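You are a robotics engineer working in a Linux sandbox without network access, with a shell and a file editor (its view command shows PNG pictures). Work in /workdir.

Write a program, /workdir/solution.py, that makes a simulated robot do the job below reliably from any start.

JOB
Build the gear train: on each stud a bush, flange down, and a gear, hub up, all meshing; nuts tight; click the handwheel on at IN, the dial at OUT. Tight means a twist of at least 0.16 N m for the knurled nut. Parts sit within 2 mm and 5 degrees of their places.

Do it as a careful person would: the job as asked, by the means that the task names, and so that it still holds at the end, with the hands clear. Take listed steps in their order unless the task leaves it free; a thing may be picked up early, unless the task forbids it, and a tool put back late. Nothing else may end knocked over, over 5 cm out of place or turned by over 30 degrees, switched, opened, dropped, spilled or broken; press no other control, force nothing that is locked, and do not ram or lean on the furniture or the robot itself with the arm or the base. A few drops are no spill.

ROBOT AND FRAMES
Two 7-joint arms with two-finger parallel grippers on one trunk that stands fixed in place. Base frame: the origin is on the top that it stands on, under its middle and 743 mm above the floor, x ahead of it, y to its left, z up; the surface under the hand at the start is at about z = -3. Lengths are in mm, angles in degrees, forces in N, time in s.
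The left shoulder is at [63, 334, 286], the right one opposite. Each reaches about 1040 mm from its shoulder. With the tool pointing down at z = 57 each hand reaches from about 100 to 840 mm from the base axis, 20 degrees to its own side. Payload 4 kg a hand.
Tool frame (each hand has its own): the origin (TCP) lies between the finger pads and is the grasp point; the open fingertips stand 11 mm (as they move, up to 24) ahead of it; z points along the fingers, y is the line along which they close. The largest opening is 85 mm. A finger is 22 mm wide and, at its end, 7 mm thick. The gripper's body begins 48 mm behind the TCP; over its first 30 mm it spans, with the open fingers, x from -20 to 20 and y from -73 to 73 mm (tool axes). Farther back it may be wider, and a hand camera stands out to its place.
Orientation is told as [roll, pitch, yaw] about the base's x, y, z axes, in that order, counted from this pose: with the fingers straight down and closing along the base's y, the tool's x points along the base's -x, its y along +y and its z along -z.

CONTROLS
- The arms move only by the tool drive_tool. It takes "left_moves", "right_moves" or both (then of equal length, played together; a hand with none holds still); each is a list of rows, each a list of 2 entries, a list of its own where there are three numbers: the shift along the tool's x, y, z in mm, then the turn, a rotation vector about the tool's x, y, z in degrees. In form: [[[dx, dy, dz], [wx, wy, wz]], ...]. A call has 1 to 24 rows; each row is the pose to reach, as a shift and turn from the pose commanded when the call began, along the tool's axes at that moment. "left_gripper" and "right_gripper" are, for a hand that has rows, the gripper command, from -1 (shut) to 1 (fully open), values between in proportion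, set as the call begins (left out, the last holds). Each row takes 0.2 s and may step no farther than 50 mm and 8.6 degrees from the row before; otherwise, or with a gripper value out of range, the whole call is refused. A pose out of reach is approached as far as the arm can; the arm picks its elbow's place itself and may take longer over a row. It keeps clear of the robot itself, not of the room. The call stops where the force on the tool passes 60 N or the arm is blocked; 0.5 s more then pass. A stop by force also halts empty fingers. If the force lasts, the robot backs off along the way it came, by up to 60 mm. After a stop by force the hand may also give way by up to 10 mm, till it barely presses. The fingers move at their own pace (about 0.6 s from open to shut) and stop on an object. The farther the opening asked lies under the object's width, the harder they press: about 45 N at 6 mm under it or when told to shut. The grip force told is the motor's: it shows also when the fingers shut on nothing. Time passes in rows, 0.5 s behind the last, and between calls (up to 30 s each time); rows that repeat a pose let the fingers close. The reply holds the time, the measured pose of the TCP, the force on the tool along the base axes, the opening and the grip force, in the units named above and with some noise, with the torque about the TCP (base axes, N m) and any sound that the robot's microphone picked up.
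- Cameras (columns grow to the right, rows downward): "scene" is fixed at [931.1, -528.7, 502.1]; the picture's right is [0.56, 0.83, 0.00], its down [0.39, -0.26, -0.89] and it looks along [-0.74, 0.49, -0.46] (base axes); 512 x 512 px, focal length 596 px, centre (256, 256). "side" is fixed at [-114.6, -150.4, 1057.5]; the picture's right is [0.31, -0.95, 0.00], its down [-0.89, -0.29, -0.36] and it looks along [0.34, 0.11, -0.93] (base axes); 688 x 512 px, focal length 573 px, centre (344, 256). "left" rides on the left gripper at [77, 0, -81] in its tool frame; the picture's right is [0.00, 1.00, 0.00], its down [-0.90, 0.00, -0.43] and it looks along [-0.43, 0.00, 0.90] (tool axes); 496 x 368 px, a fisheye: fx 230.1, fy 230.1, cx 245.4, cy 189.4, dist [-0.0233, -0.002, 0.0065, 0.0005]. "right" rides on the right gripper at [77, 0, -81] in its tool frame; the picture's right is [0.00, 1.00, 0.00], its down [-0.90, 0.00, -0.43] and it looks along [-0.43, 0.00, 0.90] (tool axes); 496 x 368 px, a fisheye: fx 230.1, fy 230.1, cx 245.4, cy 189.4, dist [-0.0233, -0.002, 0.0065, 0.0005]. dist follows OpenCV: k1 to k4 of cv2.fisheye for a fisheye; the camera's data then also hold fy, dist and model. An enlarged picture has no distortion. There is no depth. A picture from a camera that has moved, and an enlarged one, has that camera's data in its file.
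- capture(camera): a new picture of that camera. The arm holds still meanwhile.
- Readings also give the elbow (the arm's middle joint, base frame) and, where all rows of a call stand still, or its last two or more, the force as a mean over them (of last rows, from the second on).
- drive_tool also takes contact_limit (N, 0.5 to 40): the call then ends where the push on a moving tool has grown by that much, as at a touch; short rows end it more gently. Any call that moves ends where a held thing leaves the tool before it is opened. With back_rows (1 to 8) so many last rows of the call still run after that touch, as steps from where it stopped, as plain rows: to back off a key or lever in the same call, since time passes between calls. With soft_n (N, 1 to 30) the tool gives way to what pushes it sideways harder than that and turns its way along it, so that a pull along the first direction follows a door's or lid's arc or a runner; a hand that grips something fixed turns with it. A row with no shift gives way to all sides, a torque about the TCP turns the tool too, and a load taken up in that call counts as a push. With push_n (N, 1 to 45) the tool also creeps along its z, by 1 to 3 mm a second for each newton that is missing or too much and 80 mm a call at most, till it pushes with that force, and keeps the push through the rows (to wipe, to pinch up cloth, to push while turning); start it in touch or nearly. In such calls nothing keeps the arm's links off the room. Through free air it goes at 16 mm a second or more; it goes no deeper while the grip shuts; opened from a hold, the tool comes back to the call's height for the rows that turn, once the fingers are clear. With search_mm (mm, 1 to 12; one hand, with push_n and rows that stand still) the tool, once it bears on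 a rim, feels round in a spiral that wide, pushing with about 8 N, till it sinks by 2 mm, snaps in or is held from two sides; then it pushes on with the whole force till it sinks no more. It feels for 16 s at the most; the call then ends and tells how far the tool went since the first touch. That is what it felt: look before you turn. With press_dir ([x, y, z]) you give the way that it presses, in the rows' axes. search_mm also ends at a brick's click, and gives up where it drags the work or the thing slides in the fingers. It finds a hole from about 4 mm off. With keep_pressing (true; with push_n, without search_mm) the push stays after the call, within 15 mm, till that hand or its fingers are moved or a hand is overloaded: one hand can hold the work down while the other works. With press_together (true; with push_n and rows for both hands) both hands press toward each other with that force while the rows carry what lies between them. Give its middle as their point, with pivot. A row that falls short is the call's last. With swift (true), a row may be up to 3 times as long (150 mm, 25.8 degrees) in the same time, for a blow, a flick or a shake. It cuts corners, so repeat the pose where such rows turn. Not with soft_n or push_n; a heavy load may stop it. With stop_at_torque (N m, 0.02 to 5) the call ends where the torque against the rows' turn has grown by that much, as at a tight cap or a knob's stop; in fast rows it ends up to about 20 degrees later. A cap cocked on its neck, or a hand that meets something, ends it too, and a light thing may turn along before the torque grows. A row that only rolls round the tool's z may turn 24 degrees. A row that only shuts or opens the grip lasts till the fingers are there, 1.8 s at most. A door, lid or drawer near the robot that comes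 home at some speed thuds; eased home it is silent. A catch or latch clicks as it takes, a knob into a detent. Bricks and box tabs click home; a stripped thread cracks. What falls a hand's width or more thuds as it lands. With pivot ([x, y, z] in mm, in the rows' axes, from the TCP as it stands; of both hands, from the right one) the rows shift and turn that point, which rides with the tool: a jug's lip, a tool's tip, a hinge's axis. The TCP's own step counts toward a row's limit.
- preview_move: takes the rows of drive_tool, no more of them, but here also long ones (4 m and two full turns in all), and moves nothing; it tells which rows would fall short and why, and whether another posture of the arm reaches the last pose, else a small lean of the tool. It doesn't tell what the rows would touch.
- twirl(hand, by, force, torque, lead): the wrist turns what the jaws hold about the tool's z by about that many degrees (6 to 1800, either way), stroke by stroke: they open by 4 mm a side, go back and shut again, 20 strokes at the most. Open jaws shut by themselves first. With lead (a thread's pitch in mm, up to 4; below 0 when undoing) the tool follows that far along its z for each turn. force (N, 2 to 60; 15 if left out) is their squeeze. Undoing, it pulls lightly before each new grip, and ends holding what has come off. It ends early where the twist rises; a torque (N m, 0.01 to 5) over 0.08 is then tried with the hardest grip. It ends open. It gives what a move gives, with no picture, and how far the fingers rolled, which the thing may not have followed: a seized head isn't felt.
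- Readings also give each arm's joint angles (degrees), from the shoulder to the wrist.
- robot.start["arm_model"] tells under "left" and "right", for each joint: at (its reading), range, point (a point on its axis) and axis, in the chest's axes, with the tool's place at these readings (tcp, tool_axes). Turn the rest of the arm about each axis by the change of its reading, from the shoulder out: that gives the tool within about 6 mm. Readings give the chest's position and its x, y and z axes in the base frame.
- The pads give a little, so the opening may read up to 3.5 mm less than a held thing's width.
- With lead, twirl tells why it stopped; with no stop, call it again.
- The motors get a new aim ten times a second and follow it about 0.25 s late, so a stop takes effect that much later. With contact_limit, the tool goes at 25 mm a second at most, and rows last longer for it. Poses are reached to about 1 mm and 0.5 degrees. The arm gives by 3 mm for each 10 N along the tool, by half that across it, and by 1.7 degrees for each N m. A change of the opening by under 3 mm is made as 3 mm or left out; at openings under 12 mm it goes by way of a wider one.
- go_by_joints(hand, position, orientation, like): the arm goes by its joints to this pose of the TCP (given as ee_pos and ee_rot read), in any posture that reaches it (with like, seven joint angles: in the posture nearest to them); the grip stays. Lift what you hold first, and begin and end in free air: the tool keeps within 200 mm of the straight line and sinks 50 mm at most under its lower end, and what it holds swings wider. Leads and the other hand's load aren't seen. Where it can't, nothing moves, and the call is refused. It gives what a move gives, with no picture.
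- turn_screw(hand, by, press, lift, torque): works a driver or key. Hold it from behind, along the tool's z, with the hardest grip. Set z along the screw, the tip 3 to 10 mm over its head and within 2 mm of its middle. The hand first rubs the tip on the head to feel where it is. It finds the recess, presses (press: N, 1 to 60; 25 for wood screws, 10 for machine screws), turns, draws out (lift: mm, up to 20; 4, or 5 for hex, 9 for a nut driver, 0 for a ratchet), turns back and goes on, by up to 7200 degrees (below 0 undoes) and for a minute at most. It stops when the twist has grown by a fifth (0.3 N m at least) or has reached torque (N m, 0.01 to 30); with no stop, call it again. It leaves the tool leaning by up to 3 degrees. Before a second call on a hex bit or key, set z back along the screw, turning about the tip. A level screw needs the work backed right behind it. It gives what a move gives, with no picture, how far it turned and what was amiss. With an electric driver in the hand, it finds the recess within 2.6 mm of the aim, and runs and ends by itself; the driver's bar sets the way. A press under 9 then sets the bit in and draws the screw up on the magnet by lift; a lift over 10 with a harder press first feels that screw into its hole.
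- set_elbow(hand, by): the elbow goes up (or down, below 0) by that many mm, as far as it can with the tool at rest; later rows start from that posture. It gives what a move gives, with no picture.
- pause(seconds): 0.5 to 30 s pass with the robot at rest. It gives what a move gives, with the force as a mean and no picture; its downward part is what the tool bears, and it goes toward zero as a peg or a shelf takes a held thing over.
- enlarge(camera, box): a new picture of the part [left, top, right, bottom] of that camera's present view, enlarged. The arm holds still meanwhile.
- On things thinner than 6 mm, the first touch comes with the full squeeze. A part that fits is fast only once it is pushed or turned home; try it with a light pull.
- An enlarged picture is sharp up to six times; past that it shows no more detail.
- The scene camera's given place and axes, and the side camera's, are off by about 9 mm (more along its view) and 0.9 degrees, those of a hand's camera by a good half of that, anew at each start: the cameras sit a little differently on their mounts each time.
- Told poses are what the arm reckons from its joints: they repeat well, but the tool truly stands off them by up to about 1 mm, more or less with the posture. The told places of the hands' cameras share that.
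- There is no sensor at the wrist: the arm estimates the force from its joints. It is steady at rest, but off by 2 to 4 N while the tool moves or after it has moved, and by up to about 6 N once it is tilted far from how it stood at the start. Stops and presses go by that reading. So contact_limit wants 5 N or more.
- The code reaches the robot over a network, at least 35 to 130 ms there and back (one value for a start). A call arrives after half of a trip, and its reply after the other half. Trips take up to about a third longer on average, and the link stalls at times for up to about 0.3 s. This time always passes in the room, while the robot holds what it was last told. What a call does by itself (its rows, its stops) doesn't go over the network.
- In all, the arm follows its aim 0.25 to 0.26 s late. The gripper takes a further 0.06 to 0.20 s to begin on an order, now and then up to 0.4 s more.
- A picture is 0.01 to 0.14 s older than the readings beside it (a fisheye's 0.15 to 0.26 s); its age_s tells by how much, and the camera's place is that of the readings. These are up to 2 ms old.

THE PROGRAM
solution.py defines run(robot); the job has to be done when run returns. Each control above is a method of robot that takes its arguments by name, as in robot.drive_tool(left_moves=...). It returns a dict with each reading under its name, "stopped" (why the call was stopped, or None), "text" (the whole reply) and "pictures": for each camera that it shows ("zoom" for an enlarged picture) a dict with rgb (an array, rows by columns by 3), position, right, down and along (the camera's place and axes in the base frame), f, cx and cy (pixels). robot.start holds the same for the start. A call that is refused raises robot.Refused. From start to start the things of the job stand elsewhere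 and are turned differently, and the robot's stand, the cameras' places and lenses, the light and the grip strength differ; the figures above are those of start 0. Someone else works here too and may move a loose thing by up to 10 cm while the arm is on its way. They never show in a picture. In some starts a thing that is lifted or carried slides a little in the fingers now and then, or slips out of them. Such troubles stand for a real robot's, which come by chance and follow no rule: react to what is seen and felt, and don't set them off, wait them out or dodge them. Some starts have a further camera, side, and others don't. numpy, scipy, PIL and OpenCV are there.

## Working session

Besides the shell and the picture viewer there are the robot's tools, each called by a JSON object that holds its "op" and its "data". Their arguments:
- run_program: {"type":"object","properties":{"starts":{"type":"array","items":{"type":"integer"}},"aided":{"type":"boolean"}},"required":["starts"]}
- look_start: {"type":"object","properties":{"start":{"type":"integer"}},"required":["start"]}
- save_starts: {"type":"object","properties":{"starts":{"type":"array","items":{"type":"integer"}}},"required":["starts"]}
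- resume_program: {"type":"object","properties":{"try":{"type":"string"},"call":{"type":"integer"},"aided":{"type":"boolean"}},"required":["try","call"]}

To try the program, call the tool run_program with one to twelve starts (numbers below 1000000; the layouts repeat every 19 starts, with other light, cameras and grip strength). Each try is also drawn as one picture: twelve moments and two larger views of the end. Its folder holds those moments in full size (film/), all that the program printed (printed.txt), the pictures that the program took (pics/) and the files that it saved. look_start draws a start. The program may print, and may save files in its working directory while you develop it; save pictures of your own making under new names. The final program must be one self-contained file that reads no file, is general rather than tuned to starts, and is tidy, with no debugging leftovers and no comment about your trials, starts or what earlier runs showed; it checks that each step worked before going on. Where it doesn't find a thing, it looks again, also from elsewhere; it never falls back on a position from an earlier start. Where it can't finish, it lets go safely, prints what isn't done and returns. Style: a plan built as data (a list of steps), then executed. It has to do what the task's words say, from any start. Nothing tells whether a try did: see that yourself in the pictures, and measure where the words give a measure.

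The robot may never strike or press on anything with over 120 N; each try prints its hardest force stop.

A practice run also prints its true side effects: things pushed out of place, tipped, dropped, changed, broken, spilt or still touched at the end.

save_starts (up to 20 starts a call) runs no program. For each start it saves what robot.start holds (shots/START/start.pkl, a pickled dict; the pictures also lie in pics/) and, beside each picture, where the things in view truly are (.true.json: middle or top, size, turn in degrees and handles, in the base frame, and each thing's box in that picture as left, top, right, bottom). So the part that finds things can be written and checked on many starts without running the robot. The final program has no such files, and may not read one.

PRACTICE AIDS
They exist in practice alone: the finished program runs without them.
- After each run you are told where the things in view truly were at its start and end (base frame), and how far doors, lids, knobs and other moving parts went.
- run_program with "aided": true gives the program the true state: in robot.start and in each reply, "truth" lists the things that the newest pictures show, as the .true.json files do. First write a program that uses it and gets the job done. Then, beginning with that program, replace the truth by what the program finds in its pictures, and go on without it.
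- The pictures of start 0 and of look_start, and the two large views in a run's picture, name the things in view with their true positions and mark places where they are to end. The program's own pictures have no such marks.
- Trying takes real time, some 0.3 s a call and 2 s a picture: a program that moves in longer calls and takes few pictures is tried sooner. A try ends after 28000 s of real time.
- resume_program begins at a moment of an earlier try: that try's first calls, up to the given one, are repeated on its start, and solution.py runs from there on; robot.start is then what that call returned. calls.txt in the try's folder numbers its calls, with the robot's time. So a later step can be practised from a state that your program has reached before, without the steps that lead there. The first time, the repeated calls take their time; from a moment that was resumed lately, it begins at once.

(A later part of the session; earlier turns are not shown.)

```bash
cd /workdir && cat src/i_work.py src/j_plan.py
```

```text
# ---------------------------------------------------------------- taking and putting down

def righting(axis):
    """The least turn that makes an axis point up."""
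    hinge = np.cross(axis, UP)
    return turn(unit(hinge) * np.degrees(np.arctan2(np.linalg.norm(hinge), axis[2])))


def lifted(cell, places):
    """The places, raised to where the arms travel."""
    return np.maximum(places, [-np.inf, -np.inf, cell.middle[2] + cell.CRUISE + 65])


def grips(cell, part, hands):
    """Ways to a part: from free air, by way of a look, to the grip."""
    shape = part.shape
    yaws, leans = combinations(np.arange(0, 360, 15), [0, 15, -15, 30, -30, 45, 60] if part.stud is None else [0])
    axes = tool_axes(yaws, leans)
    edge = -np.clip(0.3 * leans, -6, 6)
    height = shape.grip_height + (11 - np.abs(edge)) * np.abs(heading(leans)[:, 1])
    tip = part.foot + height[:, None] * part.axis - edge[:, None] * axes[:, :, 0]
    places = tip[:, None] - (fingertip(shape.width) + np.c_[[120, 55, 25, 0]]) * axes[:, None, :, 2]
    places[:, 0] = lifted(cell, places[:, 0])
    things = cell.things_near(part.foot, [other for other in cell.parts if apart(other.foot, part.foot) < 6])
    costs = 250 * (leans != 0) + 2 * np.abs(leans) + cell.whim(len(yaws))
    return [way for hand in cell.hands
            for way in cell.ways(hand, places, axes, costs + 250 * (hand not in hands), shape.width + 20, things)]


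def sight(cell, hand, part):
    """Looks at a part again and tells how far it is from where it was thought to be."""
    shape = part.shape
    view = hand.close_up(part.foot + 0.6 * shape.height * UP, shape.radius + 22)
    if part.stud is None:
        seen = recognise(view, part.foot, 14)
    else:
        foot, score = match_along(view, shape, hand.studs[part.stud], UP, shape.home - 3, 42)
        seen = Part(shape, foot) if score > 0.3 else None
        note("on stud", shape.name, foot - hand.studs[part.stud], score, true_at(foot)); keep("done", view, foot=foot, name=shape.name, stud=hand.studs[part.stud])
    if not seen or seen.shape is not shape:
        cell.parts.remove(part)
        cell.last_seen = part.foot
        raise Trouble(f"the {shape.name} is not where it was")
    shift, part.foot, part.mark = seen.foot - part.foot, seen.foot, find_mark(view, shape, seen.foot)
    return shift


def grasp(cell, part, hands):
    """Grips a part; if that can be, with one of these hands and from straight above."""
    shape = part.shape
    way = cell.enter(grips(cell, part, hands), f"the {shape.name}")
    hand = way.hand
    note("take", shape.name, hand.name, part.foot, "lean", np.degrees(np.arcsin(way.axes[0, 2, 0])), way.cost)
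    hand.glide(way.places[1], way.axes[1], opening=shape.width + 20)
    hand.way_out = [way.places[0]]
    places = way.places + sight(cell, hand, part)
    hand.way_out.insert(0, places[1])
    hand.glide(places[1])
    if hand.glide(places[3], step=5, contact_limit=10)["stopped"] and np.linalg.norm(hand.aim[0] - places[3]) > 2:
        hand.withdraw()
        spot_parts(cell, hand)
        raise Trouble(f"the fingers met something on their way to the {shape.name}")
    hand.grip(0)
    cell.parts.remove(part)
    hand.hold(part)
    if part.stud is None:
        view = hand.close_up(part.foot + 14 * part.axis, shape.width / 2 + 16)
        foot, score = match(view, shape, part.foot, 5, part.axis)
        part.foot = refine(view, shape, foot, part.axis)[0]
        note("gripped", hand.width(), hand.load.foot, (part.foot - hand.pose()[0]) @ hand.pose()[1], score, "true", true_load(hand)); keep("grip", view, foot=part.foot, pose=hand.pose(), name=shape.name)
        hand.hold(part)
        if score < 0.3 or abs(hand.width() + 1 - shape.width) > 3.5:
            let_go(cell, hand, play=20)
            raise Trouble(f"the {shape.name} does not sit right in the fingers")
    return hand


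def well_held(hand):
    """Measures how far the held part has slid, and tells whether the grip is still good."""
    part = hand.held()
    shape = part.shape
    view = hand.close_up(part.foot + 12 * part.axis, shape.width / 2 + 18)
    before = hand.held().foot
    part.foot, score = match_along(view, shape, before, part.axis, -12, 4)
    note("held", hand.width(), "slid", (before - part.foot) @ hand.pose()[1], score, "true", true_load(hand)); keep("load", view, foot=before, axis=part.axis, pose=hand.pose(), name=shape.name)
    if score < 0.3:
        return False
    hand.load.foot = hand.load.foot + hand.load.axis * (part.axis @ (part.foot - before))
    return fingertip(shape.width) - hand.load.foot[2] + shape.drums[0][2] > 6


def deliveries(cell, hand, load, feet, costs=0.0):
    """Ways to stand a load upright, with its foot at one of these places."""
    index, yaws = combinations(np.arange(len(feet)), np.arange(0.0, 360, 15))
    axes = turn(yaws[:, None] * UP) @ righting(POINTING_DOWN @ load.axis) @ POINTING_DOWN
    places = (feet[index] - axes @ load.foot)[:, None] + np.c_[[60, 30, 0]] * UP
    places[:, 0] = lifted(cell, places[:, 0])
    things = cell.things_near(feet, [part for part in cell.parts if apart(part.foot, feet).min() < 6])
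    costs = np.broadcast_to(costs, len(feet))[index] + cell.whim(len(yaws))
    return cell.ways(hand, places, axes, costs, load.shape.width + 12, things)


def let_go(cell, hand, stud=None, play=12):
    """Opens the fingers and notes where the part stands."""
    part, hand.load = hand.held(), None
    part.stud = stud
    cell.parts.append(part)
    hand.grip(part.shape.width + play)
    return part


def put_aside(cell, hand):
    """Stands the held part on a free spot of the bench that both hands reach well."""
    shape = hand.load.shape
    spots = level_grid(np.r_[400, 0, cell.middle[2]], 240, 20).reshape(-1, 3)
    room = np.min([solid.distance(spots + 5 * UP) for solid in cell.things_near(spots)], 0)
    room = np.minimum(room, (BENCH_HALF - 40 - np.abs(cell.on_bench(spots)[:, :2])).min(1))
    costs = (np.max([np.abs(apart(spots, each.arm.shoulder) - 500) for each in cell.hands], 0)
             + 8 * (shape.radius + 50 - room).clip(0) + 5 * (220 - apart(spots, UP)).clip(0))
    best = np.argsort(costs + cell.whim(len(costs)))[:6]
    way = cell.enter(deliveries(cell, hand, hand.load, spots[best], costs[best]), f"put the {shape.name} down")
    hand.way_out = [way.places[0]]
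    hand.glide(way.places[2] + 55 * UP, way.axes[2])
    hand.glide(way.places[2] - 3 * UP, step=2.5, contact_limit=7)
    note("put aside", hand.held().foot, true_load(hand))
    if hand.held().foot[2] > cell.middle[2] + 12:
        raise Trouble(f"something is in the way under the {shape.name}")
    part = let_go(cell, hand, play=20)
    part.foot[2], part.axis = cell.middle[2], UP
    hand.way_out.insert(0, hand.aim[0] - 45 * hand.aim[1][:, 2])
    hand.withdraw()


def loose_part(cell, shape):
    """The loose part of this shape that is nearest to the board; it is looked for if need be."""
    def known():
        return [part for part in cell.parts if part.shape is shape and part.stud is None]

    if cell.last_seen is not None:
        survey(cell, cell.last_seen, 120, 300, 3)
        cell.last_seen = None
    if not known():
        survey(cell, height=350)
    if not known():
        raise Trouble(f"no {shape.name} is to be seen")
    return min(known(), key=lambda part: apart(part.foot, cell.middle))


def fetch(cell, shape, stud):
    """Brings a part of this shape over a stud, held from straight above; returns the hand."""
    def to_stud(hand, load):
        return deliveries(cell, hand, load, hand.studs[[stud]] + shape.home * UP)

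    model = Part(shape, (fingertip(shape.width) + shape.grip_height) * UP, -UP)
    able = [hand for hand in cell.hands if to_stud(hand, model)]
    for _ in range(4):
        hand = next((hand for hand in cell.hands if hand.load), None)
        if not hand:
            hand = grasp(cell, loose_part(cell, shape), able)
            hand.withdraw()
            if hand in able and hand.load.axis[2] < -0.99:
                hand.way_out = [cell.enter(to_stud(hand, hand.load), f"stud {stud + 1}").places[0]]
                lower(hand, stud, STUDS[stud].height + 14)
                if well_held(hand):
                    return hand
                hand.withdraw()
        put_aside(cell, hand)
    raise Trouble(f"no good grip on the {shape.name}")


# ---------------------------------------------------------------- fitting

def lower(hand, stud, level, offset=0.0, **manner):
    """Moves the held part, upright, to a level on a stud's axis."""
    axes = righting(hand.aim[1] @ hand.load.axis) @ hand.aim[1]
    hand.glide(hand.studs[stud] + offset + level * UP - axes @ hand.load.foot, axes, **manner)
    note("lower", level, (hand.held().foot - hand.studs[stud]) @ axes * [1, 1, -1], hand.reading("contact_force") @ axes) if "contact_limit" in manner else None


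def line_up_teeth(cell, hand, stud):
    """Turns the held gear so that its teeth stand over the gaps of the gear before it."""
    before, gear = cell.fitted(cell.train[stud - 1], stud - 1), hand.held()
    line = bearing(hand.studs[stud] - hand.studs[stud - 1])
    phase = sum(part.shape.teeth * (bearing(part.mark) - line) for part in (before, gear))
    hand.glide(hand.aim[0], turn(UP * (180 - phase % 360) / gear.shape.teeth) @ hand.aim[1])


def start_on(cell, shape, stud):
    """Fetches a part and feels it over the rim that it has to pass; returns the hand."""
    hand, offset = fetch(cell, shape, stud), 0.0
    if shape.teeth and stud:
        line_up_teeth(cell, hand, stud)
    lower(hand, stud, STUDS[stud].height + 5, step=4)
    for reach in (2.5, 4, None):
        lower(hand, stud, shape.home - 2, offset, step=1.5, contact_limit=14 if shape.teeth else 10)
        if hand.level() < shape.caught:
            return hand
        if reach:
            hand.glide(hand.aim[0], push_n=14, search_mm=reach)
            offset = (hand.held().foot - hand.studs[stud]) * [0.6, 0.6, 0]
    raise Trouble(f"the {shape.name} does not go over stud {stud + 1}")


def press(hand, travel, force=48):
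    """Pushes down, harder and harder, till something snaps, the force is borne or the tool has
    gone so far. Tells whether it snapped."""
    floor, idle = hand.pose()[0][2] - travel, hand.reading("contact_force")[2]
    for _ in range(30):
        lacking = force + idle - hand.reading("contact_force")[2]
        reply = hand.glide(hand.aim[0] - np.clip(0.3 * lacking, 1.5, 4) * UP, step=2.1)
        snapped = any(sound in str(reply.get("heard")) for sound in ("snap", "click"))
        borne = hand.reading("contact_force")[2] > force + idle - 3
        _D.setdefault("press", []).append(f"{hand.pose()[0][2] - floor - travel:.1f}:{hand.reading('contact_force')[2] - idle:.0f}")
        if snapped or borne or reply["stopped"] or hand.pose()[0][2] < floor:
            break
    hand.glide(np.r_[hand.aim[0][:2], hand.pose()[0][2]])
    note("press", *_D.pop("press"), hand.load and hand.level(), true_load(hand))
    return snapped


def seat_bush(cell, hand, stud):
    if hand.level() > BUSH.home + 1.2:
        press(hand, hand.level() - BUSH.home + 6)
    return hand.level() < BUSH.home + 3


def mesh_gear(cell, hand, stud):
    """Pushes the gear home on its bush; teeth that meet are lifted and turned past each other."""
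    shape = hand.load.shape
    for _ in range(4):
        press(hand, hand.level() - shape.home + 6)
        if hand.level() < shape.home + 2.5:
            return True
        hand.glide(hand.aim[0] + 3 * UP)
        hand.glide(hand.aim[0], turn(UP * 140 / shape.teeth) @ hand.aim[1])
    return False


def tighten_nut(cell, hand, stud):
    """Spins the nut down its thread till the twist rises to the torque."""
    nut = let_go(cell, hand, stud)
    nut.foot[:2] = hand.studs[stud, :2]
    hand.glide(nut.foot + (fingertip(NUT.width) + NUT.grip_height) * UP, step=2)
    for _ in range(5):
        reply = hand.act("twirl", hand=hand.name, by=1800, torque=NUT_TORQUE, lead=THREAD_PITCH)
        nut.foot[2] = max(nut.foot[2] - THREAD_PITCH * reply.get("fingers rolled", 0) / 360,
                          hand.studs[stud, 2] + NUT.home)
        note("twirl", hand.pose()[0] - nut.foot, nut.foot[2] - hand.studs[0, 2], hand.joints()[6], true_load(hand))
        if reply["stopped"]:
            probe(hand, stud)
            return "rose to the torque" in reply["stopped"]
        hand.glide(nut.foot + (fingertip(NUT.width) + NUT.grip_height) * UP,
                   righting(-hand.aim[1][:, 2]) @ hand.aim[1])
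    return False


def click_on(cell, hand, stud):
    """Pushes a wheel till it clicks; if the grip gives first, the shut fingers press on its face."""
    if press(hand, 5):
        return True
    wheel = let_go(cell, hand, stud)
    over = hand.studs[stud] - 2 * wheel.mark + (wheel.shape.home + WHEEL_FACE + fingertip(0)) * UP
    twist = (bearing(wheel.mark) - bearing(hand.aim[1][:, 0]) + 90) % 180 - 90 if wheel.mark.any() else 0
    hand.glide(over + 30 * UP)
    hand.glide(over + 30 * UP, turn(twist * UP) @ hand.aim[1], opening=0)
    hand.glide(over - 2 * UP, step=2, contact_limit=8)
    return press(hand, 5, 54) or hand.pose()[0][2] < over[2] + 1.5


def fit(cell, shape, stud, drive_home):
    """Puts a part on its stud, or grips it there again, drives it home and looks at it."""
    shape = shape or cell.train[stud]
    part = cell.fitted(shape, stud)
    hand = grasp(cell, part, cell.hands) if part else start_on(cell, shape, stud)
    felt_home = drive_home(cell, hand, stud)
    part = let_go(cell, hand, stud) if hand.load else cell.fitted(shape, stud)
    hand.glide(hand.aim[0] + 40 * UP)
    hand.grip(shape.width + 30)
    sight(cell, hand, part)
    hand.withdraw()
    if not felt_home or part.foot[2] > hand.studs[stud, 2] + shape.home + 3.5:
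        raise Trouble(f"the {shape.name} is not home yet")


# ---------------------------------------------------------------- the plan

@dataclass
class Step:
    what: str
    action: callable
    arguments: tuple = ()
    attempts: int = 8


PLAN = [
    Step("find the board", find_board, attempts=4),
    Step("measure the studs with the left hand", measure_studs, (0,), attempts=4),
    Step("measure the studs with the right hand", measure_studs, (1,), attempts=4),
    Step("choose a gear for each stud", choose_gears, attempts=1),
    Step("look for the parts", survey),
    *(Step(f"bush on stud {stud + 1}", fit, (BUSH, stud, seat_bush)) for stud in range(5)),
    *(Step(f"gear in mesh on stud {stud + 1}", fit, (None, stud, mesh_gear)) for stud in range(5)),
    *(Step(f"nut tight on stud {stud + 1}", fit, (NUT, stud, tighten_nut)) for stud in (1, 2, 3)),
    Step("handwheel clicked on at IN", fit, (HANDWHEEL, 0, click_on)),
    Step("dial clicked on at OUT", fit, (DIAL, 4, click_on)),
]


def carry_out(cell, step):
    """Tries a step till it has worked or its attempts are used up."""
    for cell.attempt in range(step.attempts):
        try:
            for hand in cell.hands:
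                hand.withdraw()
            checkpoint(cell, step)
            step.action(cell, *step.arguments)
            return True
        except Trouble as trouble:
            print(f"{step.what}: {trouble}")
            note("TROUBLE", step.what, trouble)
            if isinstance(trouble, Dropped):
                note("dropped at", trouble.part.foot, cell.on_bench(trouble.part.foot))
                cell.expect_below(trouble.part)
    return False


def run(robot):
    cell = Cell(robot)
    left = list(itertools.dropwhile(lambda step: carry_out(cell, step), resumed(cell, PLAN)))
    print("Not done: " + "; ".join(step.what for step in left) if left else "The gear train is built.")
```

```bash
cd /workdir && cat src/h_see.py src/y_dev.py
```

```text
# ---------------------------------------------------------------- looking

def find_board(cell):
    """Finds the board, and with it the bench, in the pictures of all cameras."""
    grid, yaws = level_grid([350, 0, PLATE_HEIGHT - 5], 500, 5), np.arange(0.0, 360, 5)
    votes = 0
    for camera in cell.robot.start["pictures"]:
        view = View(cell.robot.capture(camera=camera)["pictures"][camera])
        scores = board_scores(view, grid, view.shows(grid) & ~cell.hidden(view, grid), yaws).clip(0)
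        weight = 0.1 if view.lens is None else 0.5
        votes = votes + ndimage.maximum_filter(scores, (1, 5, 5)) ** 2 + weight * scores ** 2
    best = peak(votes)
    if votes[best] < 0.9:
        for hand in cell.hands:
            hand.glide(hand.aim[0] + [-30, 0, 60], turn([0, 12, 0]) @ hand.aim[1])
        raise Trouble("the board is not in sight")
    cell.middle, cell.yaw = grid[best[1:]] - PLATE_HEIGHT * UP, yaws[best[0]]


def view_poses(hand, target, yaws, leans, distances):
    """Tool poses that put the target in the middle of the hand's picture."""
    axes = tool_axes(yaws, leans)
    return target - apply(axes, hand.eye[0] + distances[:, None] * hand.eye[1][:, 2]), axes


def variety(turns):
    """How much a set of tool orientations differs, in its three main directions."""
    offsets = np.vstack(turns - np.mean(turns, 0))
    return np.linalg.eigvalsh(offsets.T @ offsets)


def face_board(cell, hand, earlier, distance):
    """Looks at the board: first from above, then from where it differs most from earlier looks."""
    yaws, leans, distances = combinations(np.arange(0, 360, 30), [0, 25, 50], [190, 240, 320])
    places, axes = view_poses(hand, cell.middle + 55 * UP, cell.yaw + yaws, leans, distances)
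    costs = np.abs(distances - distance) / 2
    if earlier:
        costs -= [150 * np.log(variety(earlier + [one]) + 0.03) @ [1, 0.3, 0.3] for one in axes]
    else:
        costs += 2 * np.abs(leans - 25) + 80 * np.abs(heading(yaws)[:, 0])
    row = cell.middle + 55 * UP + np.linspace(-100, 100, 9)[:, None] * heading(cell.yaw)
    ways = cell.ways(hand, places[:, None], axes, costs)
    for way in ways:
        lens = hand.outlook(way.places[0], way.axes[0])
        way.cost += 15 * cell.hidden(lens, row, hand, way.postures[0], 0.04).sum()
    return cell.enter(ways, "look at the board").axes[0]


def square_up(cell, view):
    """Corrects the board's place by a picture from above."""
    grid, yaws = level_grid(cell.middle + PLATE_HEIGHT * UP, 220, 2), cell.yaw + np.arange(-6, 6.5, 0.5)
    scores = board_scores(view, grid, view.shows(grid), yaws)
    best = peak(scores)
    if scores[best] < 0.5:
        raise Trouble("the board does not show from above")
    cell.middle, cell.yaw = grid[best[1:]] - PLATE_HEIGHT * UP, yaws[best[0]]


def rough_studs(cell, view):
    """The studs' feet, from the brightest spots of steel on the plate."""
    grid = level_grid(cell.middle + (PLATE_HEIGHT + 30) * UP, 130, 1)
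    rgb, local = view.colours(grid), cell.on_bench(grid)
    steel = np.log(rgb[..., 0] + rgb[..., 2] + 20)
    spots = ndimage.gaussian_filter(steel, 2) - ndimage.gaussian_filter(steel, 6)
    spots *= (np.abs(local[..., 0]) < 108) & (np.abs(local[..., 1] - 10) < 33)
    tops = []
    for _ in STUDS:
        tops.append(grid[peak(spots)])
        spots[apart(grid, tops[-1]) < 26] = 0
    return np.array(sorted(tops, key=lambda top: cell.on_bench(top)[0])) - 30 * UP


def adjust(sightings, feet):
    """The camera mount and stud feet that fit all sightings, and how far each sighting is off."""
    def unpack(values):
        return np.c_[values[7:].reshape(-1, 2), np.full(len(feet), values[6])]

    def misses(values):
        tops = unpack(values) + [stud.height * UP for stud in STUDS]
        return np.array([(view.remount(values[:6]).pixels(tops[k]) - pixel) / scale
                         for k, view, pixel, scale in sightings])

    start = np.r_[np.zeros(6), feet[0, 2], feet[:, :2].ravel()]
    spread = np.r_[[4] * 3, [0.4] * 3, 6, [20] * 2 * len(feet)]
    values = least_squares(lambda v: np.r_[misses(v).ravel() / 0.25, (v - start) / spread],
                           start, loss="soft_l1", f_scale=2).x
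    return values[:6], unpack(values), np.linalg.norm(misses(values), axis=1)


def measure_studs(cell, side):
    """Sights the studs from several sides, which also tells how the camera sits on its mount."""
    hand, sightings, sides = cell.hands[side], [], []
    for distance in (320, 190, 190, 240, 190, 190):
        sides.append(face_board(cell, hand, sides, distance))
        if len(sides) == 1:
            overview = hand.close_up(cell.middle + PLATE_HEIGHT * UP, 170)
            square_up(cell, overview)
            known = cell.other(hand).studs
            feet = rough_studs(cell, overview) if known is None else known
        reach = 14 if len(sightings) < 8 else 7
        for k, (stud, foot) in enumerate(zip(STUDS, feet)):
            top, lens = foot + stud.height * UP, hand.outlook(*hand.pose())
            if not lens.shows(top, 20) or cell.hidden(lens, top, margin=0.03):
                continue
            view = hand.close_up(top, 25)
            foot, score = match(view, stud, foot, reach)
            foot, _, share = refine(view, stud, foot)
            if score > 0.4 and share > 0.45:
                sightings.append((k, view, view.pixels(foot + stud.height * UP), magnification(view, top)))
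        if sightings:
            hand.mount, feet, misses = adjust(sightings, feet)
    good = [sighting for sighting, miss in zip(sightings, misses) if miss < 1] if sightings else []
    if np.bincount([k for k, *_ in good], minlength=len(STUDS)).min() < 3 or variety(sides)[0] < 0.15:
        hand.mount = np.zeros(6)
        raise Trouble("the studs were not seen well enough")
    hand.mount, hand.studs, misses = adjust(good, feet)
    cell.middle[2] = hand.studs[0, 2] - PLATE_HEIGHT
    square_up(cell, overview.remount(hand.mount))
    note("calibrated", variety(sides), hand.name, hand.mount, hand.studs.ravel(), apart(hand.studs[1:], hand.studs[:-1]), len(sightings), len(good), misses.mean(), misses.max())


def choose_gears(cell):
    """Gears mesh where the studs stand apart by the sum of the pitch radii and a little play."""
    studs = np.mean([hand.studs for hand in cell.hands], 0)
    spans = apart(studs[1:], studs[:-1]) - 0.6

    def misfit(train):
        return np.abs([a.teeth + b.teeth for a, b in itertools.pairwise(train)] - spans).max()

    cell.train = min(itertools.permutations(GEARS), key=misfit)
    if misfit(cell.train) > 1.5:
        raise Trouble("no order of the gears fits the studs")


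def open_bench(cell, points):
    """Which points lie over the bench top where a loose part can be."""
    local = np.abs(cell.on_bench(points))[..., :2]
    taken = (local < PLINTH_HALF + 7).all(-1) | (local < (170, 16)).all(-1)
    for solid in (TRUNK[0], *TRUNK[-2:]):
        taken |= solid.distance(points * [1, 1, 0]) < 8
    return (local < BENCH_HALF - 12).all(-1) & ~taken


def blemishes(cell, view):
    """A grid over the bench, and how much each point stands out from the bare top (-1: unseen)."""
    grid = level_grid(np.r_[view.place[:2], cell.middle[2] + 10], 520, 2.5)
    seen = view.shows(grid, 8) & open_bench(cell, grid) & (unit(view.place - grid)[..., 2] > 0.62)
    seen[seen] = ~cell.hidden(view, grid[seen], margin=0.015)
    if not seen.any():
        return grid, np.full(seen.shape, -1.0)
    rgb = view.colours(grid)
    marks = np.dstack([np.log(rgb.sum(-1) + 30) / 0.3, tint(rgb, 0, 1) / 0.05, tint(rgb, 1, 2) / 0.06])
    coarse = np.where(seen[..., None], marks, np.nan)[::6, ::6]
    patches = np.lib.stride_tricks.sliding_window_view(
        np.pad(coarse, ((5, 5), (5, 5), (0, 0)), constant_values=np.nan), (11, 11), (0, 1))
    bare = np.ma.median(np.ma.masked_invalid(patches.reshape(coarse.shape + (-1,))), -1)
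    bare = np.where(np.ma.getmaskarray(bare), np.median(marks[seen], 0), bare.data)
    odd = marks - cv2.resize(np.float32(bare), seen.shape)
    odd = np.minimum(np.linalg.norm(odd, axis=-1), 3) * seen
    return grid, np.where(seen, ndimage.gaussian_filter(odd, 2), -1)


def vantage(cell, hands, spots, weights, height):
    """Takes a camera to where it looks down on the most of the spots; tells which those are."""
    count, ways = 150, []
    for hand in hands:
        targets = spots[cell.rng.choice(len(spots), count, p=weights / weights.sum())]
        targets = targets + cell.rng.normal(0, height / 6, (count, 3)) * [1, 1, 0]
        places, axes = view_poses(hand, targets, cell.rng.uniform(-180, 180, count),
                                  cell.rng.uniform(0, 35, count), cell.rng.uniform(0.8, 1.1, count) * height)
        ways += cell.ways(hand, places[:, None], axes, cell.rng.uniform(0, 60, count))

    def covered(hand, place, axes, q):
        lens = hand.outlook(place, axes)
        return (lens.shows(spots, 25) & (unit(lens.place - spots)[:, 2] > 0.7)
                & ~cell.hidden(lens, spots, hand, q, 0.05))

    for way in ways:
        share = weights[covered(way.hand, way.places[0], way.axes[0], way.postures[0])].sum() / weights.sum()
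        way.cost = way.cost / 4 - 400 * share
    hand = cell.enter(ways, "look over the bench").hand
    return hand, covered(hand, *hand.pose(), None)


def survey(cell, around=None, spread=350, height=450, looks=14):
    """Looks over the bench, from one place after another, till the whole kit is accounted for."""
    spots = level_grid(cell.middle + 10 * UP, 760, 20).reshape(-1, 3)
    spots = spots[open_bench(cell, spots)]
    weights = 1 / (1 + (apart(spots, cell.middle if around is None else around) / spread) ** 6)
    for _ in range(looks):
        if not missing(cell):
            return
        hand, covered = vantage(cell, [hand for hand in cell.hands if not hand.load], spots, weights, height)
        weights[covered] *= 0.02
        spot_parts(cell, hand)


def missing(cell):
    shapes = list(KIT)
    for part in cell.parts + [hand.load for hand in cell.hands if hand.load]:
        if part.shape in shapes:
            shapes.remove(part.shape)
    return shapes


def toothing(view, shape, foot):
    """How strongly teeth show where this gear would have the far half of its rim."""
    angles = bearing(foot - view.place) + np.linspace(-90, 90, 6 * shape.teeth, endpoint=False)
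    rim = np.log(view.colours(foot + 8.3 * UP + (shape.teeth - 1) * heading(angles)) + 25)
    rim -= ndimage.uniform_filter1d(rim, 12, axis=0)
    beat = np.exp(1j * shape.teeth * np.radians(angles))[:, None]
    return np.median(np.linalg.norm(ndimage.uniform_filter1d(rim * beat, 24, axis=0), axis=1))


def find_mark(view, shape, foot):
    """The direction of a gear's tooth or of the handwheel's knob."""
    if shape is HANDWHEEL:
        return unit(best_foot(view, KNOB, foot + KNOB_CIRCLE * heading(np.arange(360)), blur=0.6)[0] - foot)
    if not shape.teeth:
        return np.zeros(3)
    angles = np.linspace(0, 360, 24 * shape.teeth, endpoint=False)
    tips = np.log(view.colours(foot + 9 * UP + (shape.teeth + 0.8) * heading(angles)) + 25)
    edges = np.linalg.norm(np.roll(tips, 1, 0) - np.roll(tips, -1, 0), axis=1)
    edges /= ndimage.uniform_filter1d(edges, 48, mode="wrap") + 0.03
    return heading(np.angle(edges @ np.exp(1j * shape.teeth * np.radians(angles)), deg=True) / shape.teeth)


def recognise(view, place, reach):
    """The part that stands within the reach of a place, if any."""
    kinds = [BUSH, GEARS[0], NUT, HANDWHEEL, DIAL]
    fits = [match(view, shape, place, reach) for shape in kinds]
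    shape, (foot, score) = max(zip(kinds, fits), key=lambda pair: pair[1][1])
    foot, _, share = refine(view, shape, foot)
    if shape.teeth:
        shape = max(GEARS, key=lambda gear: toothing(view, gear, foot))
    note("recognise", shape.name, foot, np.array([f[1] for f in fits]), share); keep("cand", view, place=place, foot=foot)
    return Part(shape, foot) if score > 0.5 and score + share > 1.05 else None


def spot_parts(cell, hand):
    """Notes the parts that the hand's camera shows, and forgets those that are gone."""
    grid, odd = blemishes(cell, hand.look())
    for part in list(cell.parts):
        there = apart(grid, part.foot) < part.shape.radius + 16
        if there.any() and 0 <= odd[there].min() and odd[there].max() < 0.6:
            cell.parts.remove(part)
        odd[there] = 0
    for _ in range(25):
        place = grid[peak(odd)]
        if odd.max() < 0.9:
            return
        part = recognise(hand.close_up(place, 70), place - 10 * UP, 24)
        odd[apart(grid, place) < (14 if part else 30)] = 0
        if part:
            odd[apart(grid, part.foot) < part.shape.radius + 16] = 0
            if all(apart(part.foot, known.foot) > 15 for known in cell.parts):
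                cell.parts.append(part)



# ---- development only
import pickle as _pk, time as _time
np.set_printoptions(precision=2, suppress=True, linewidth=200)
_D = dict(n=0, clock=0, truth=None, t0=_time.time())
def note(*a):
    print(f"[{_D['n']} {_D['clock']:.0f}s]", *[round(float(x), 2) if isinstance(x, (float, np.floating)) else str(x).replace('array', '') for x in a], flush=True, file=open('log.txt', 'a'))
class _Spy:
    def __init__(s, r): s.r = r; s.start = r.start; s.Refused = r.Refused; _D['truth'] = r.start.get('truth')
    def __getattr__(s, n):
        def f(**k):
            _D['n'] += 1
            try: o = getattr(s.r, n)(**k)
            except s.Refused as e:
                note('REFUSED', n, e); raise
            _D['clock'] = o.get('clock', _D['clock']); _D['truth'] = o.get('truth') or _D['truth']
            extra = {a: b for a, b in o.items() if b is not None and not a.startswith(('left_', 'right_', 'chest', 'text', 'clock', 'truth', 'pictures', 'stopped in')) and 'joints allow' not in a}
            if n == 'preview_move' and 'fall short' not in o['text']: extra = None
            if extra and n not in ('enlarge', 'capture'): note('  ', n, str(extra).replace('the force on the tool changed by as much as was asked', 'TOUCH').replace("; the commanded pose now lies on the row's line, as far along as the tool got", '').replace('; the commanded pose is now the measured one', ' (M)'))
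            return o
        return f
def keep(tag, view, **k):
    v = dict(view.__dict__); v['rgb'] = cv2.imencode('.jpg', np.uint8(view.rgb), [1, 97, cv2.IMWRITE_JPEG_SAMPLING_FACTOR, cv2.IMWRITE_JPEG_SAMPLING_FACTOR_444])[1]
    _pk.dump(dict(view=v, truth=_D['truth'], **k), open(f"{tag}_{_D['n']:04d}.pkl", 'wb'))
def true_parts():
    N = {'gear bush': BUSH, 'knurled nut': NUT, 'dial': DIAL, 'handwheel': HANDWHEEL}
    N.update({g.name.replace(' gear', ' train gear'): g for g in GEARS})
    return [Part(N[t['name']], np.r_[t['centre'][:2], t['foot_top_z'][0]]) for t in _D['truth'] or [] if t['name'] in N]
def true_load(hand):
    place, axes = hand.pose()
    T = [t for t in _D['truth'] or [] if np.linalg.norm(t['centre'] - place) < 45]
    return [(t['name'][-9:], (np.r_[t['centre'][:2], t['foot_top_z'][0]] - place) @ axes, t['tilt'], t['yaw']) for t in T]
def true_at(foot): return [(t["name"][-9:], t["centre"], t["tilt"]) for t in _D["truth"] or [] if apart(t["centre"], foot) < 12]
PROBE = True
def probe(hand, stud):
    if not PROBE or not _D['truth'] or stud != 2: return
    hand.look(); hand.grip(0); o = []
    for k in range(14):
        o.append(f"{hand.reading('wrist_torque')[2]:.2f}/{bearing(hand.pose()[1][:, 0]):.1f}/{[t[3] for t in true_load(hand) if 'nut' in t[0]]}")
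        hand.glide(hand.aim[0], turn(-UP * (.5 if k < 8 else 4)) @ hand.aim[1])
    note('probe', *o); hand.grip(35)
def _part(p): return p and (KIT.index(p.shape), p.foot, p.axis, p.mark, p.stud)
def _unpart(p): return p and Part(KIT[p[0]], *p[1:])
def checkpoint(cell, step):
    note('=====', step.what)
    d = dict(step=PLAN.index(step), cell={k: v for k, v in cell.__dict__.items() if k not in ('robot', 'hands', 'parts', 'train')},
             parts=[_part(p) for p in cell.parts], train=cell.train and [KIT.index(g) for g in cell.train],
             hands=[dict({k: v for k, v in h.__dict__.items() if k in ('mount', 'studs', 'aim')}, load=_part(h.load)) for h in cell.hands])
    _pk.dump(d, open(f"state_{_D['n']:04d}.pkl", 'wb'))
def resumed(cell, plan):
    if not _STATE: return plan
    d = _STATE
    cell.__dict__.update(d['cell']); cell.parts = [_unpart(p) for p in d['parts']]; cell.train = d['train'] and [KIT[i] for i in d['train']]
    for h, e in zip(cell.hands, d['hands']): h.__dict__.update(e); h.load = _unpart(e['load'])
    return plan[d['step']:]
_STATE = None
#STATE
_run = run
def run(robot):
    spy = _Spy(robot)
    if _STATE:
        _D['n'] = _STATE['n']; spy.start = dict(robot.start, arm_model=_STATE['arm_model'])
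        spy.start['pictures'] = {c: spy.capture(camera=c)['pictures'][c] for c in ('left', 'right')}
        spy.start.update({k: v for k, v in spy.pause(seconds=.5).items() if k != 'pictures'})
    _pk.dump(spy.start['arm_model'], open('arm_model.pkl', 'wb'))
    try: _run(spy)
    finally: note('real time', _time.time() - _D['t0'])
```

```bash
cd /workdir && cat src/d_view.py src/e_board.py src/f_fit.py; cat res.py ed.py; ls runs/
```

```text
# ---------------------------------------------------------------- pictures

class View:
    """A picture and its camera. The mount is a shift and a turn that correct the told place."""

    def __init__(self, picture, mount=None):
        self.rgb = np.asarray(picture["rgb"], np.float32)
        self.size = np.array(self.rgb.shape[1::-1])
        self.f = np.array([picture["f"], picture.get("fy", picture["f"])])
        self.centre = np.array([picture["cx"], picture["cy"]])
        self.lens = np.r_[1, picture["dist"]][::-1] if picture.get("model") == "fisheye" else None
        told = np.column_stack([picture["right"], picture["down"], picture["along"]])
        self.told = np.array(picture["position"], float), Rotation.from_matrix(told).as_matrix()
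        self.remount(np.zeros(6) if mount is None else mount)

    def remount(self, mount):
        self.place = self.told[0] + self.told[1] @ mount[:3]
        self.axes = self.told[1] @ turn(mount[3:6])
        return self

    def pixels(self, points):
        local = (np.asarray(points, float) - self.place) @ self.axes
        if self.lens is None:
            return self.centre + self.f * local[..., :2] / np.maximum(local[..., 2:], 1e-3)
        angle = np.arctan2(np.hypot(local[..., :1], local[..., 1:2]), local[..., 2:])
        return self.centre + self.f * unit(local[..., :2]) * angle * np.polyval(self.lens, angle ** 2)

    def shows(self, points, border=0):
        pixels = self.pixels(points)
        inside = ((pixels >= border) & (pixels < self.size - 1 - border)).all(-1)
        return inside & (unit(points - self.place) @ self.axes[:, 2] > 0.5)

    def colours(self, points):
        return sample(self.rgb, self.pixels(points))


def sample(image, pixels):
    """The image's values at an array of pixel places."""
    flat = np.asarray(pixels, np.float32).reshape(-1, np.atleast_2d(pixels).shape[-2], 2)
    values = cv2.remap(image, flat, None, cv2.INTER_LINEAR, borderMode=cv2.BORDER_REPLICATE)
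    return values.reshape(pixels.shape[:-1] + image.shape[2:])


def level_grid(centre, reach, step):
    """Points on a level square about the centre; x grows along a row, y along a column."""
    line = np.arange(-round(reach / step), round(reach / step) + 1) * step
    x, y = np.meshgrid(line, line)
    return np.asarray(centre, float) + np.dstack([x, y, np.zeros_like(x)])


def tint(rgb, a, b):
    """How much colour channel a outweighs channel b, from -1 to 1."""
    return (rgb[..., a] - rgb[..., b]) / (rgb[..., a] + rgb[..., b] + 10)


def peak(values):
    return np.unravel_index(np.argmax(values), values.shape)


# ---------------------------------------------------------------- finding the board

def board_pattern(yaw, step):
    """How green and how bright the board is, seen from above, with IN to OUT along the yaw."""
    xy = (level_grid([0, 0, 0], 185, step) @ turn(yaw * UP))[..., :2]
    plate, plinth, around = ((np.abs(xy) < half).all(-1)
                             for half in (PLATE_HALF, PLINTH_HALF, PLINTH_HALF + 20))
    labels = np.any([(np.abs(xy - middle) < half).all(-1) for middle, half in LABELS], 0)
    green = np.select([labels, plate, plinth, around], [0, 1, -1, -0.7])
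    bright = 4 * (labels - plate * labels.sum() / plate.sum())
    return np.float32(np.dstack([green, bright]) / np.abs(green).sum())


def board_scores(view, grid, seen, yaws):
    """How well the board fits the picture for each yaw and each point of the grid."""
    rgb = view.colours(grid)
    green, light = tint(rgb, 1, 0), np.log(rgb.sum(-1) + 10)
    lit = seen & (light >= np.percentile(light[seen], 60))
    marks = np.dstack([np.tanh((green - np.median(green[lit]) - 0.09) / 0.04),
                       np.clip(2 * (light - np.median(light[lit])) + 0.7, -1, 1)])
    marks = np.float32(marks * seen[..., None])
    step = apart(grid[0, 0], grid[0, 1])
    return np.array([sum(cv2.filter2D(marks[..., i], -1, pattern[..., i], borderType=cv2.BORDER_CONSTANT)
                         for i in range(2)) for pattern in (board_pattern(yaw, step) for yaw in yaws)])


# ---------------------------------------------------------------- fitting round shapes

def outline(shape, foot, axis, eye, count=72):
    """Points on the shape's edges that show from the eye, from its foot, and their directions."""
    sight = eye - foot
    across = unit(np.cross(axis, sight + [1e-3, 2e-3, 0]))
    angles = np.linspace(0, 2 * np.pi, count, endpoint=False)[:, None]
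    spokes = np.cos(angles) * across + np.sin(angles) * np.cross(axis, across)
    points = [radius * spokes + height * axis for radius, height in shape.rings]
    directions = [np.cross(axis, spokes)] * len(points)
    slant = np.linalg.norm(np.cross(axis, unit(sight)))
    for (radius, low, high), side in itertools.product(shape.drums, (-1, 1)):
        heights = np.linspace(low, high, int((high - low) * slant * count / (6 * radius)) + 2)[1:-1]
        points.append(side * radius * across + heights[:, None] * axis)
        directions.append(np.tile(axis, (len(heights), 1)))
    points, directions = np.vstack(points), np.vstack(directions)
    rays = points[:, None] + unit(sight - points)[:, None] * np.geomspace(0.7, 45, 24)[:, None]
    height, radial = rays @ axis, np.linalg.norm(np.cross(rays, axis), axis=-1)
    shown = np.ones(len(points), bool)
    for radius, low, high in shape.drums:
        shown &= ~((radial < radius - 0.02) & (height > low) & (height < high)).any(1)
    return points[shown], directions[shown]


def in_picture(view, points, directions):
    """Pixel places of edge points and the normals of the edges there."""
    pixels = view.pixels(points)
    along = unit(view.pixels(points + 0.1 * directions) - pixels)
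    return pixels, along[:, ::-1] * [1, -1]


def magnification(view, place):
    """Pixels to the mm at a place, along the picture's less stretched direction."""
    across = unit(np.cross(place - view.place, view.axes[:, 2] + [1e-3, 0, 0]))
    return float(np.linalg.norm(view.pixels(place + across) - view.pixels(place)))


def slopes(view, blur):
    """Products of the colour gradients (xx, yy, xy); a step to twice the light gives about 0.5."""
    image = cv2.GaussianBlur(np.log(view.rgb + 25), (0, 0), blur)
    gx, gy = (cv2.Sobel(image, cv2.CV_32F, *order) * (2.5 * blur / 8) for order in ((1, 0), (0, 1)))
    return np.dstack([(gx * gx).mean(2), (gy * gy).mean(2), (gx * gy).mean(2)]).astype(np.float32)


def across_edge(products, normals):
    x, y = normals[..., 0], normals[..., 1]
    return products[..., 0] * x * x + products[..., 1] * y * y + 2 * products[..., 2] * x * y


def agreement(products, normals):
    """1 where a clear edge runs as expected, -1 where it runs across, 0 where there is none."""
    total = products[..., 0] + products[..., 1]
    return (2 * across_edge(products, normals) - total) / (total + 0.07 ** 2)


def best_foot(view, shape, feet, axis=UP, blur=0.2):
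    """The one among these feet at which the shape fits the picture best, and its score."""
    feet = feet.reshape(-1, 3)
    middle = feet.mean(0)
    products = slopes(view, max(1.0, blur * magnification(view, middle)))
    points, directions = outline(shape, middle, axis, view.place, 40)
    normals = in_picture(view, middle + points, directions)[1]
    scores = agreement(sample(products, view.pixels(feet[:, None] + points)), normals).mean(1)
    best = np.argmax(scores * view.shows(feet + points.mean(0)))
    return feet[best], float(scores[best])


def match(view, shape, foot, reach, axis=UP):
    """Fits the shape by a level shift within the reach."""
    step = max(0.3, 1 / magnification(view, foot), reach / 40)
    return best_foot(view, shape, level_grid(foot, reach, step), axis, 0.8 * step)


def match_along(view, shape, foot, axis, low, high):
    """Fits the shape by a shift along its axis, with a little play across the line of sight."""
    along, aside = combinations(np.arange(low, high, 0.25), np.arange(-1.6, 1.7, 0.2))
    across = unit(np.cross(axis, view.place - foot))
    return best_foot(view, shape, foot + np.c_[along] * axis + np.c_[aside] * across, axis)


def refine(view, shape, foot, axis=UP, sink=0.01, tilt=0.01):
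    """Pulls the outline onto the edges next to it; the foot's height and the axis may give by
    about sink and tilt. Returns foot, axis and the share of the outline that lies on edges."""
    scale = magnification(view, foot)
    products = slopes(view, max(1.0, 0.13 * scale))
    pivot = shape.rings[0][1] * axis
    spread = np.array([5, 5, sink, tilt, tilt, tilt])
    change = np.zeros(6)

    def moved(points, by):
        return foot + by[:3] + pivot + (points - pivot) @ turn(by[3:]).T

    points, directions = outline(shape, foot, axis, view.place)
    for reach in (0.8, 0.5, 0.35):
        pixels, normals = in_picture(view, moved(points, change), directions @ turn(change[3:]).T)
        offsets = np.linspace(-1, 1, 41) * max(reach * scale, 2)
        strips = sample(products, pixels[:, None] + offsets[:, None] * normals[:, None])
        strength = ndimage.gaussian_filter1d(across_edge(strips, normals[:, None]), 2, axis=1)
        best = strength.argmax(1)
        trust = agreement(strips[np.arange(len(best)), best], normals).clip(0) * (best % 40 > 0)
        edges = pixels + offsets[best, None] * normals

        def misses(by):
            return np.sum((view.pixels(moved(points, by)) - edges) * normals, 1) / scale

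        change = least_squares(lambda by: np.r_[trust * misses(by) / 0.12, np.tile(by / spread, 9) / 3],
                               change, loss="soft_l1", x_scale=np.minimum(spread, 1)).x
    share = np.mean((trust > 0.25) & (np.abs(misses(change)) < max(0.25, 1 / scale)))
    return moved(np.zeros(3), change), turn(change[3:]) @ axis, float(share)


# usage: res.py RUN CALL  -> embeds the saved state into solution.py
import sys,pickle,base64
r,n=sys.argv[1],int(sys.argv[2])
d=pickle.load(open(f'runs/{r}/state_{n:04d}.pkl','rb'));d['n']=n;d['arm_model']=pickle.load(open(f'runs/{r}/arm_model.pkl','rb'))
s=open('solution.py').read().replace('#STATE',f"import base64; _STATE = _pk.loads(base64.b64decode({base64.b64encode(pickle.dumps(d))!r}))")
open('solution.py','w').write(s)
def edit(p,*pairs):
    p='/workdir/src/'+p; s=open(p).read()
    for a,b in pairs:
        assert a in s,(p,a)
        s=s.replace(a,b)
    open(p,'w').write(s)
003_start4
006_start4
007_start4
007_start8
008_start10
009_start10
010_start0
010_start3
010_start7
010_start8
```

```bash
cd /workdir && grep -n -A14 "===== gear in mesh on stud 1" runs/010_start8/log.txt | cut -c1-330 | head -60
```

```text
93:[343 468s] ===== gear in mesh on stud 1
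94-[345 473s] take smallest gear right [381.35 198.09  -4.69] lean 0.0 44.57
95-[348 476s] recognise smallest gear [381.23 197.54  -4.69] [0.47 0.85 0.5  0.13 0.18] 0.8
96-[353 482s] gripped 24.0 [ 0.01  0.34 33.89] [ 0.07  0.2  33.9 ] 0.85 true [('rain gear', ([ 0.55,  0.49, 34.2 ]), 0, -72.0)]
97-[361 499s] held 24.0 slid [0. 0. 0.] 0.79 true [('rain gear', ([-0.04, -0.39, 34.5 ]), 0, 138.0)]
98-[363 503s]    drive_tool {'stopped': "stopped in row 10 (right hand): TOUCH"}
99-[363 503s] lower 0.8 [-0.72  0.22 21.89] [0.99 1.39 0.2 ]
100-[371 510s] press -0.1:10 -2.8:13 -3.6:19 -6.4:24 -6.6:33 -8.7:38 -8.8:45 13.09 [('rain gear', ([ 0.13, -0.06, 33.3 ]), 1, 138.0), ('gear bush', ([ 1.12, -0.3 , 47.3 ]), 0, 18.0)]
101-[380 518s] press -3.6:3 -3.6:12 -3.6:23 -3.6:33 -3.7:43 -3.8:47 12.59 [('rain gear', ([-0.5 , -0.27, 32.8 ]), 1, 147.0), ('gear bush', ([ 0.52, -0.31, 46.8 ]), 0, 27.0)]
102-[389 526s] press -3.1:4 -3.2:16 -3.2:25 -3.2:36 -3.3:43 -3.4:48 12.59 [('rain gear', ([-0.08, -0.33, 32.8 ]), 1, 155.0), ('gear bush', ([ 0.92, -0.22, 46.8 ]), 0, 36.0)]
103-[398 534s] press -2.9:2 -2.9:12 -2.9:22 -2.9:33 -3.0:42 -3.2:48 12.09 [('rain gear', ([-0.08, -0.46, 32.3 ]), 1, 164.0), ('gear bush', ([ 0.9 , -0.19, 46.3 ]), 0, 44.0)]
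104-[405 540s] on stud smallest gear [-0.12  0.38 14.3 ] 0.7 [('rain gear', [131.0, 26.0, 43.0], 0), ('gear bush', [132.0, 26.0, 31.0], 0)]
105-[406 541s] TROUBLE gear in mesh on stud 1 the smallest gear is not home yet
106:[406 541s] ===== gear in mesh on stud 1
107-[408 544s] take smallest gear right [131.36  25.52  33.61] lean 0.0 66.08
108-[411 546s] on stud smallest gear [-0.06 -0.19 14.55] 0.69 [('rain gear', [131.0, 26.0, 43.0], 0), ('gear bush', [132.0, 26.0, 31.0], 0)]
109-[423 560s] press -0.1:10 -0.2:20 -3.0:23 -3.3:33 -9.8:26 -9.8:38 -9.9:43 -10.1:48 4.45 [('rain gear', ([-0.1 , -0.27, 32.4 ]), 0, 179.0), ('gear bush', ([-0.1 , -0.25, 39.4 ]), 0, 59.0)]
110-[428 564s] on stud smallest gear [0.18 0.57 6.55] 0.81 [('rain gear', [132.0, 26.0, 36.0], 0), ('gear bush', [132.0, 26.0, 31.0], 0)]
111-[430 566s] TROUBLE gear in mesh on stud 1 the smallest gear is not home yet
112:[430 566s] ===== gear in mesh on stud 1
113-[432 568s] take smallest gear right [131.66  25.71  25.86] lean 0.0 69.74
114-[435 570s] on stud smallest gear [0.02 0.4  6.3 ] 0.75 [('rain gear', [132.0, 26.0, 36.0], 0), ('gear bush', [132.0, 26.0, 31.0], 0)]
115-[444 581s] press 0.0:10 -0.1:21 -1.8:26 -1.9:36 -2.0:45 4.3 [('rain gear', ([ 0.5 , -0.28, 32.8 ]), 0, 179.0), ('gear bush', ([ 0.5 , -0.26, 38.8 ]), 0, 58.0)]
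116-[449 585s] on stud smallest gear [0.01 0.2  6.05] 0.82 [('rain gear', [132.0, 26.0, 36.0], 0), ('gear bush', [132.0, 26.0, 31.0], 0)]
117-[451 587s] ===== gear in mesh on stud 2
118-[454 593s] take large gear right [ 460.88 -216.35   -4.69] lean 0.0 44.69
119-[457 595s] recognise large gear [ 458.53 -216.44   -4.69] [0.3  0.6  0.36 0.15 0.13] 0.53
120-[462 601s] gripped 24.0 [-0.16 -0.25 33.89] [-0.35 -0.09 33.9 ] 0.74 true [('rain gear', ([-0.6 , -0.72, 34.2 ]), 0, -90.0)]
121-[471 611s] held 24.0 slid [ 0.01 -0.2   0.75] 0.67 true [('rain gear', ([-0.8 , -0.12, 33.8 ]), 0, -16.0)]
122-[474 617s]    drive_tool {'stopped': "stopped in row 18 (right hand): TOUCH"}
123-[474 617s] lower 0.8 [ 0.18 -0.37 19.24] [0.4  0.48 0.9 ]
124-[485 627s] press 0.0:8 -0.6:15 -2.4:21 -6.5:20 -10.1:20 -15.1:22 -17.1:24 -17.2:34 -17.2:44 -17.2:49 2.04 [('gear bush', ([-1.34, -0.18, 35.5 ]), 0, 161.0), ('rain gear', ([-0.41, -0.54, 32.5 ]), 0, -22.0)]
125-[490 631s] on stud large gear [0.08 0.18 3.8 ] 0.63 [('gear bush', [173.0, 43.0, 31.0], 0), ('rain gear', [173.0, 43.0, 33.0], 0)]
126-[491 633s] ===== gear in mesh on stud 3
```

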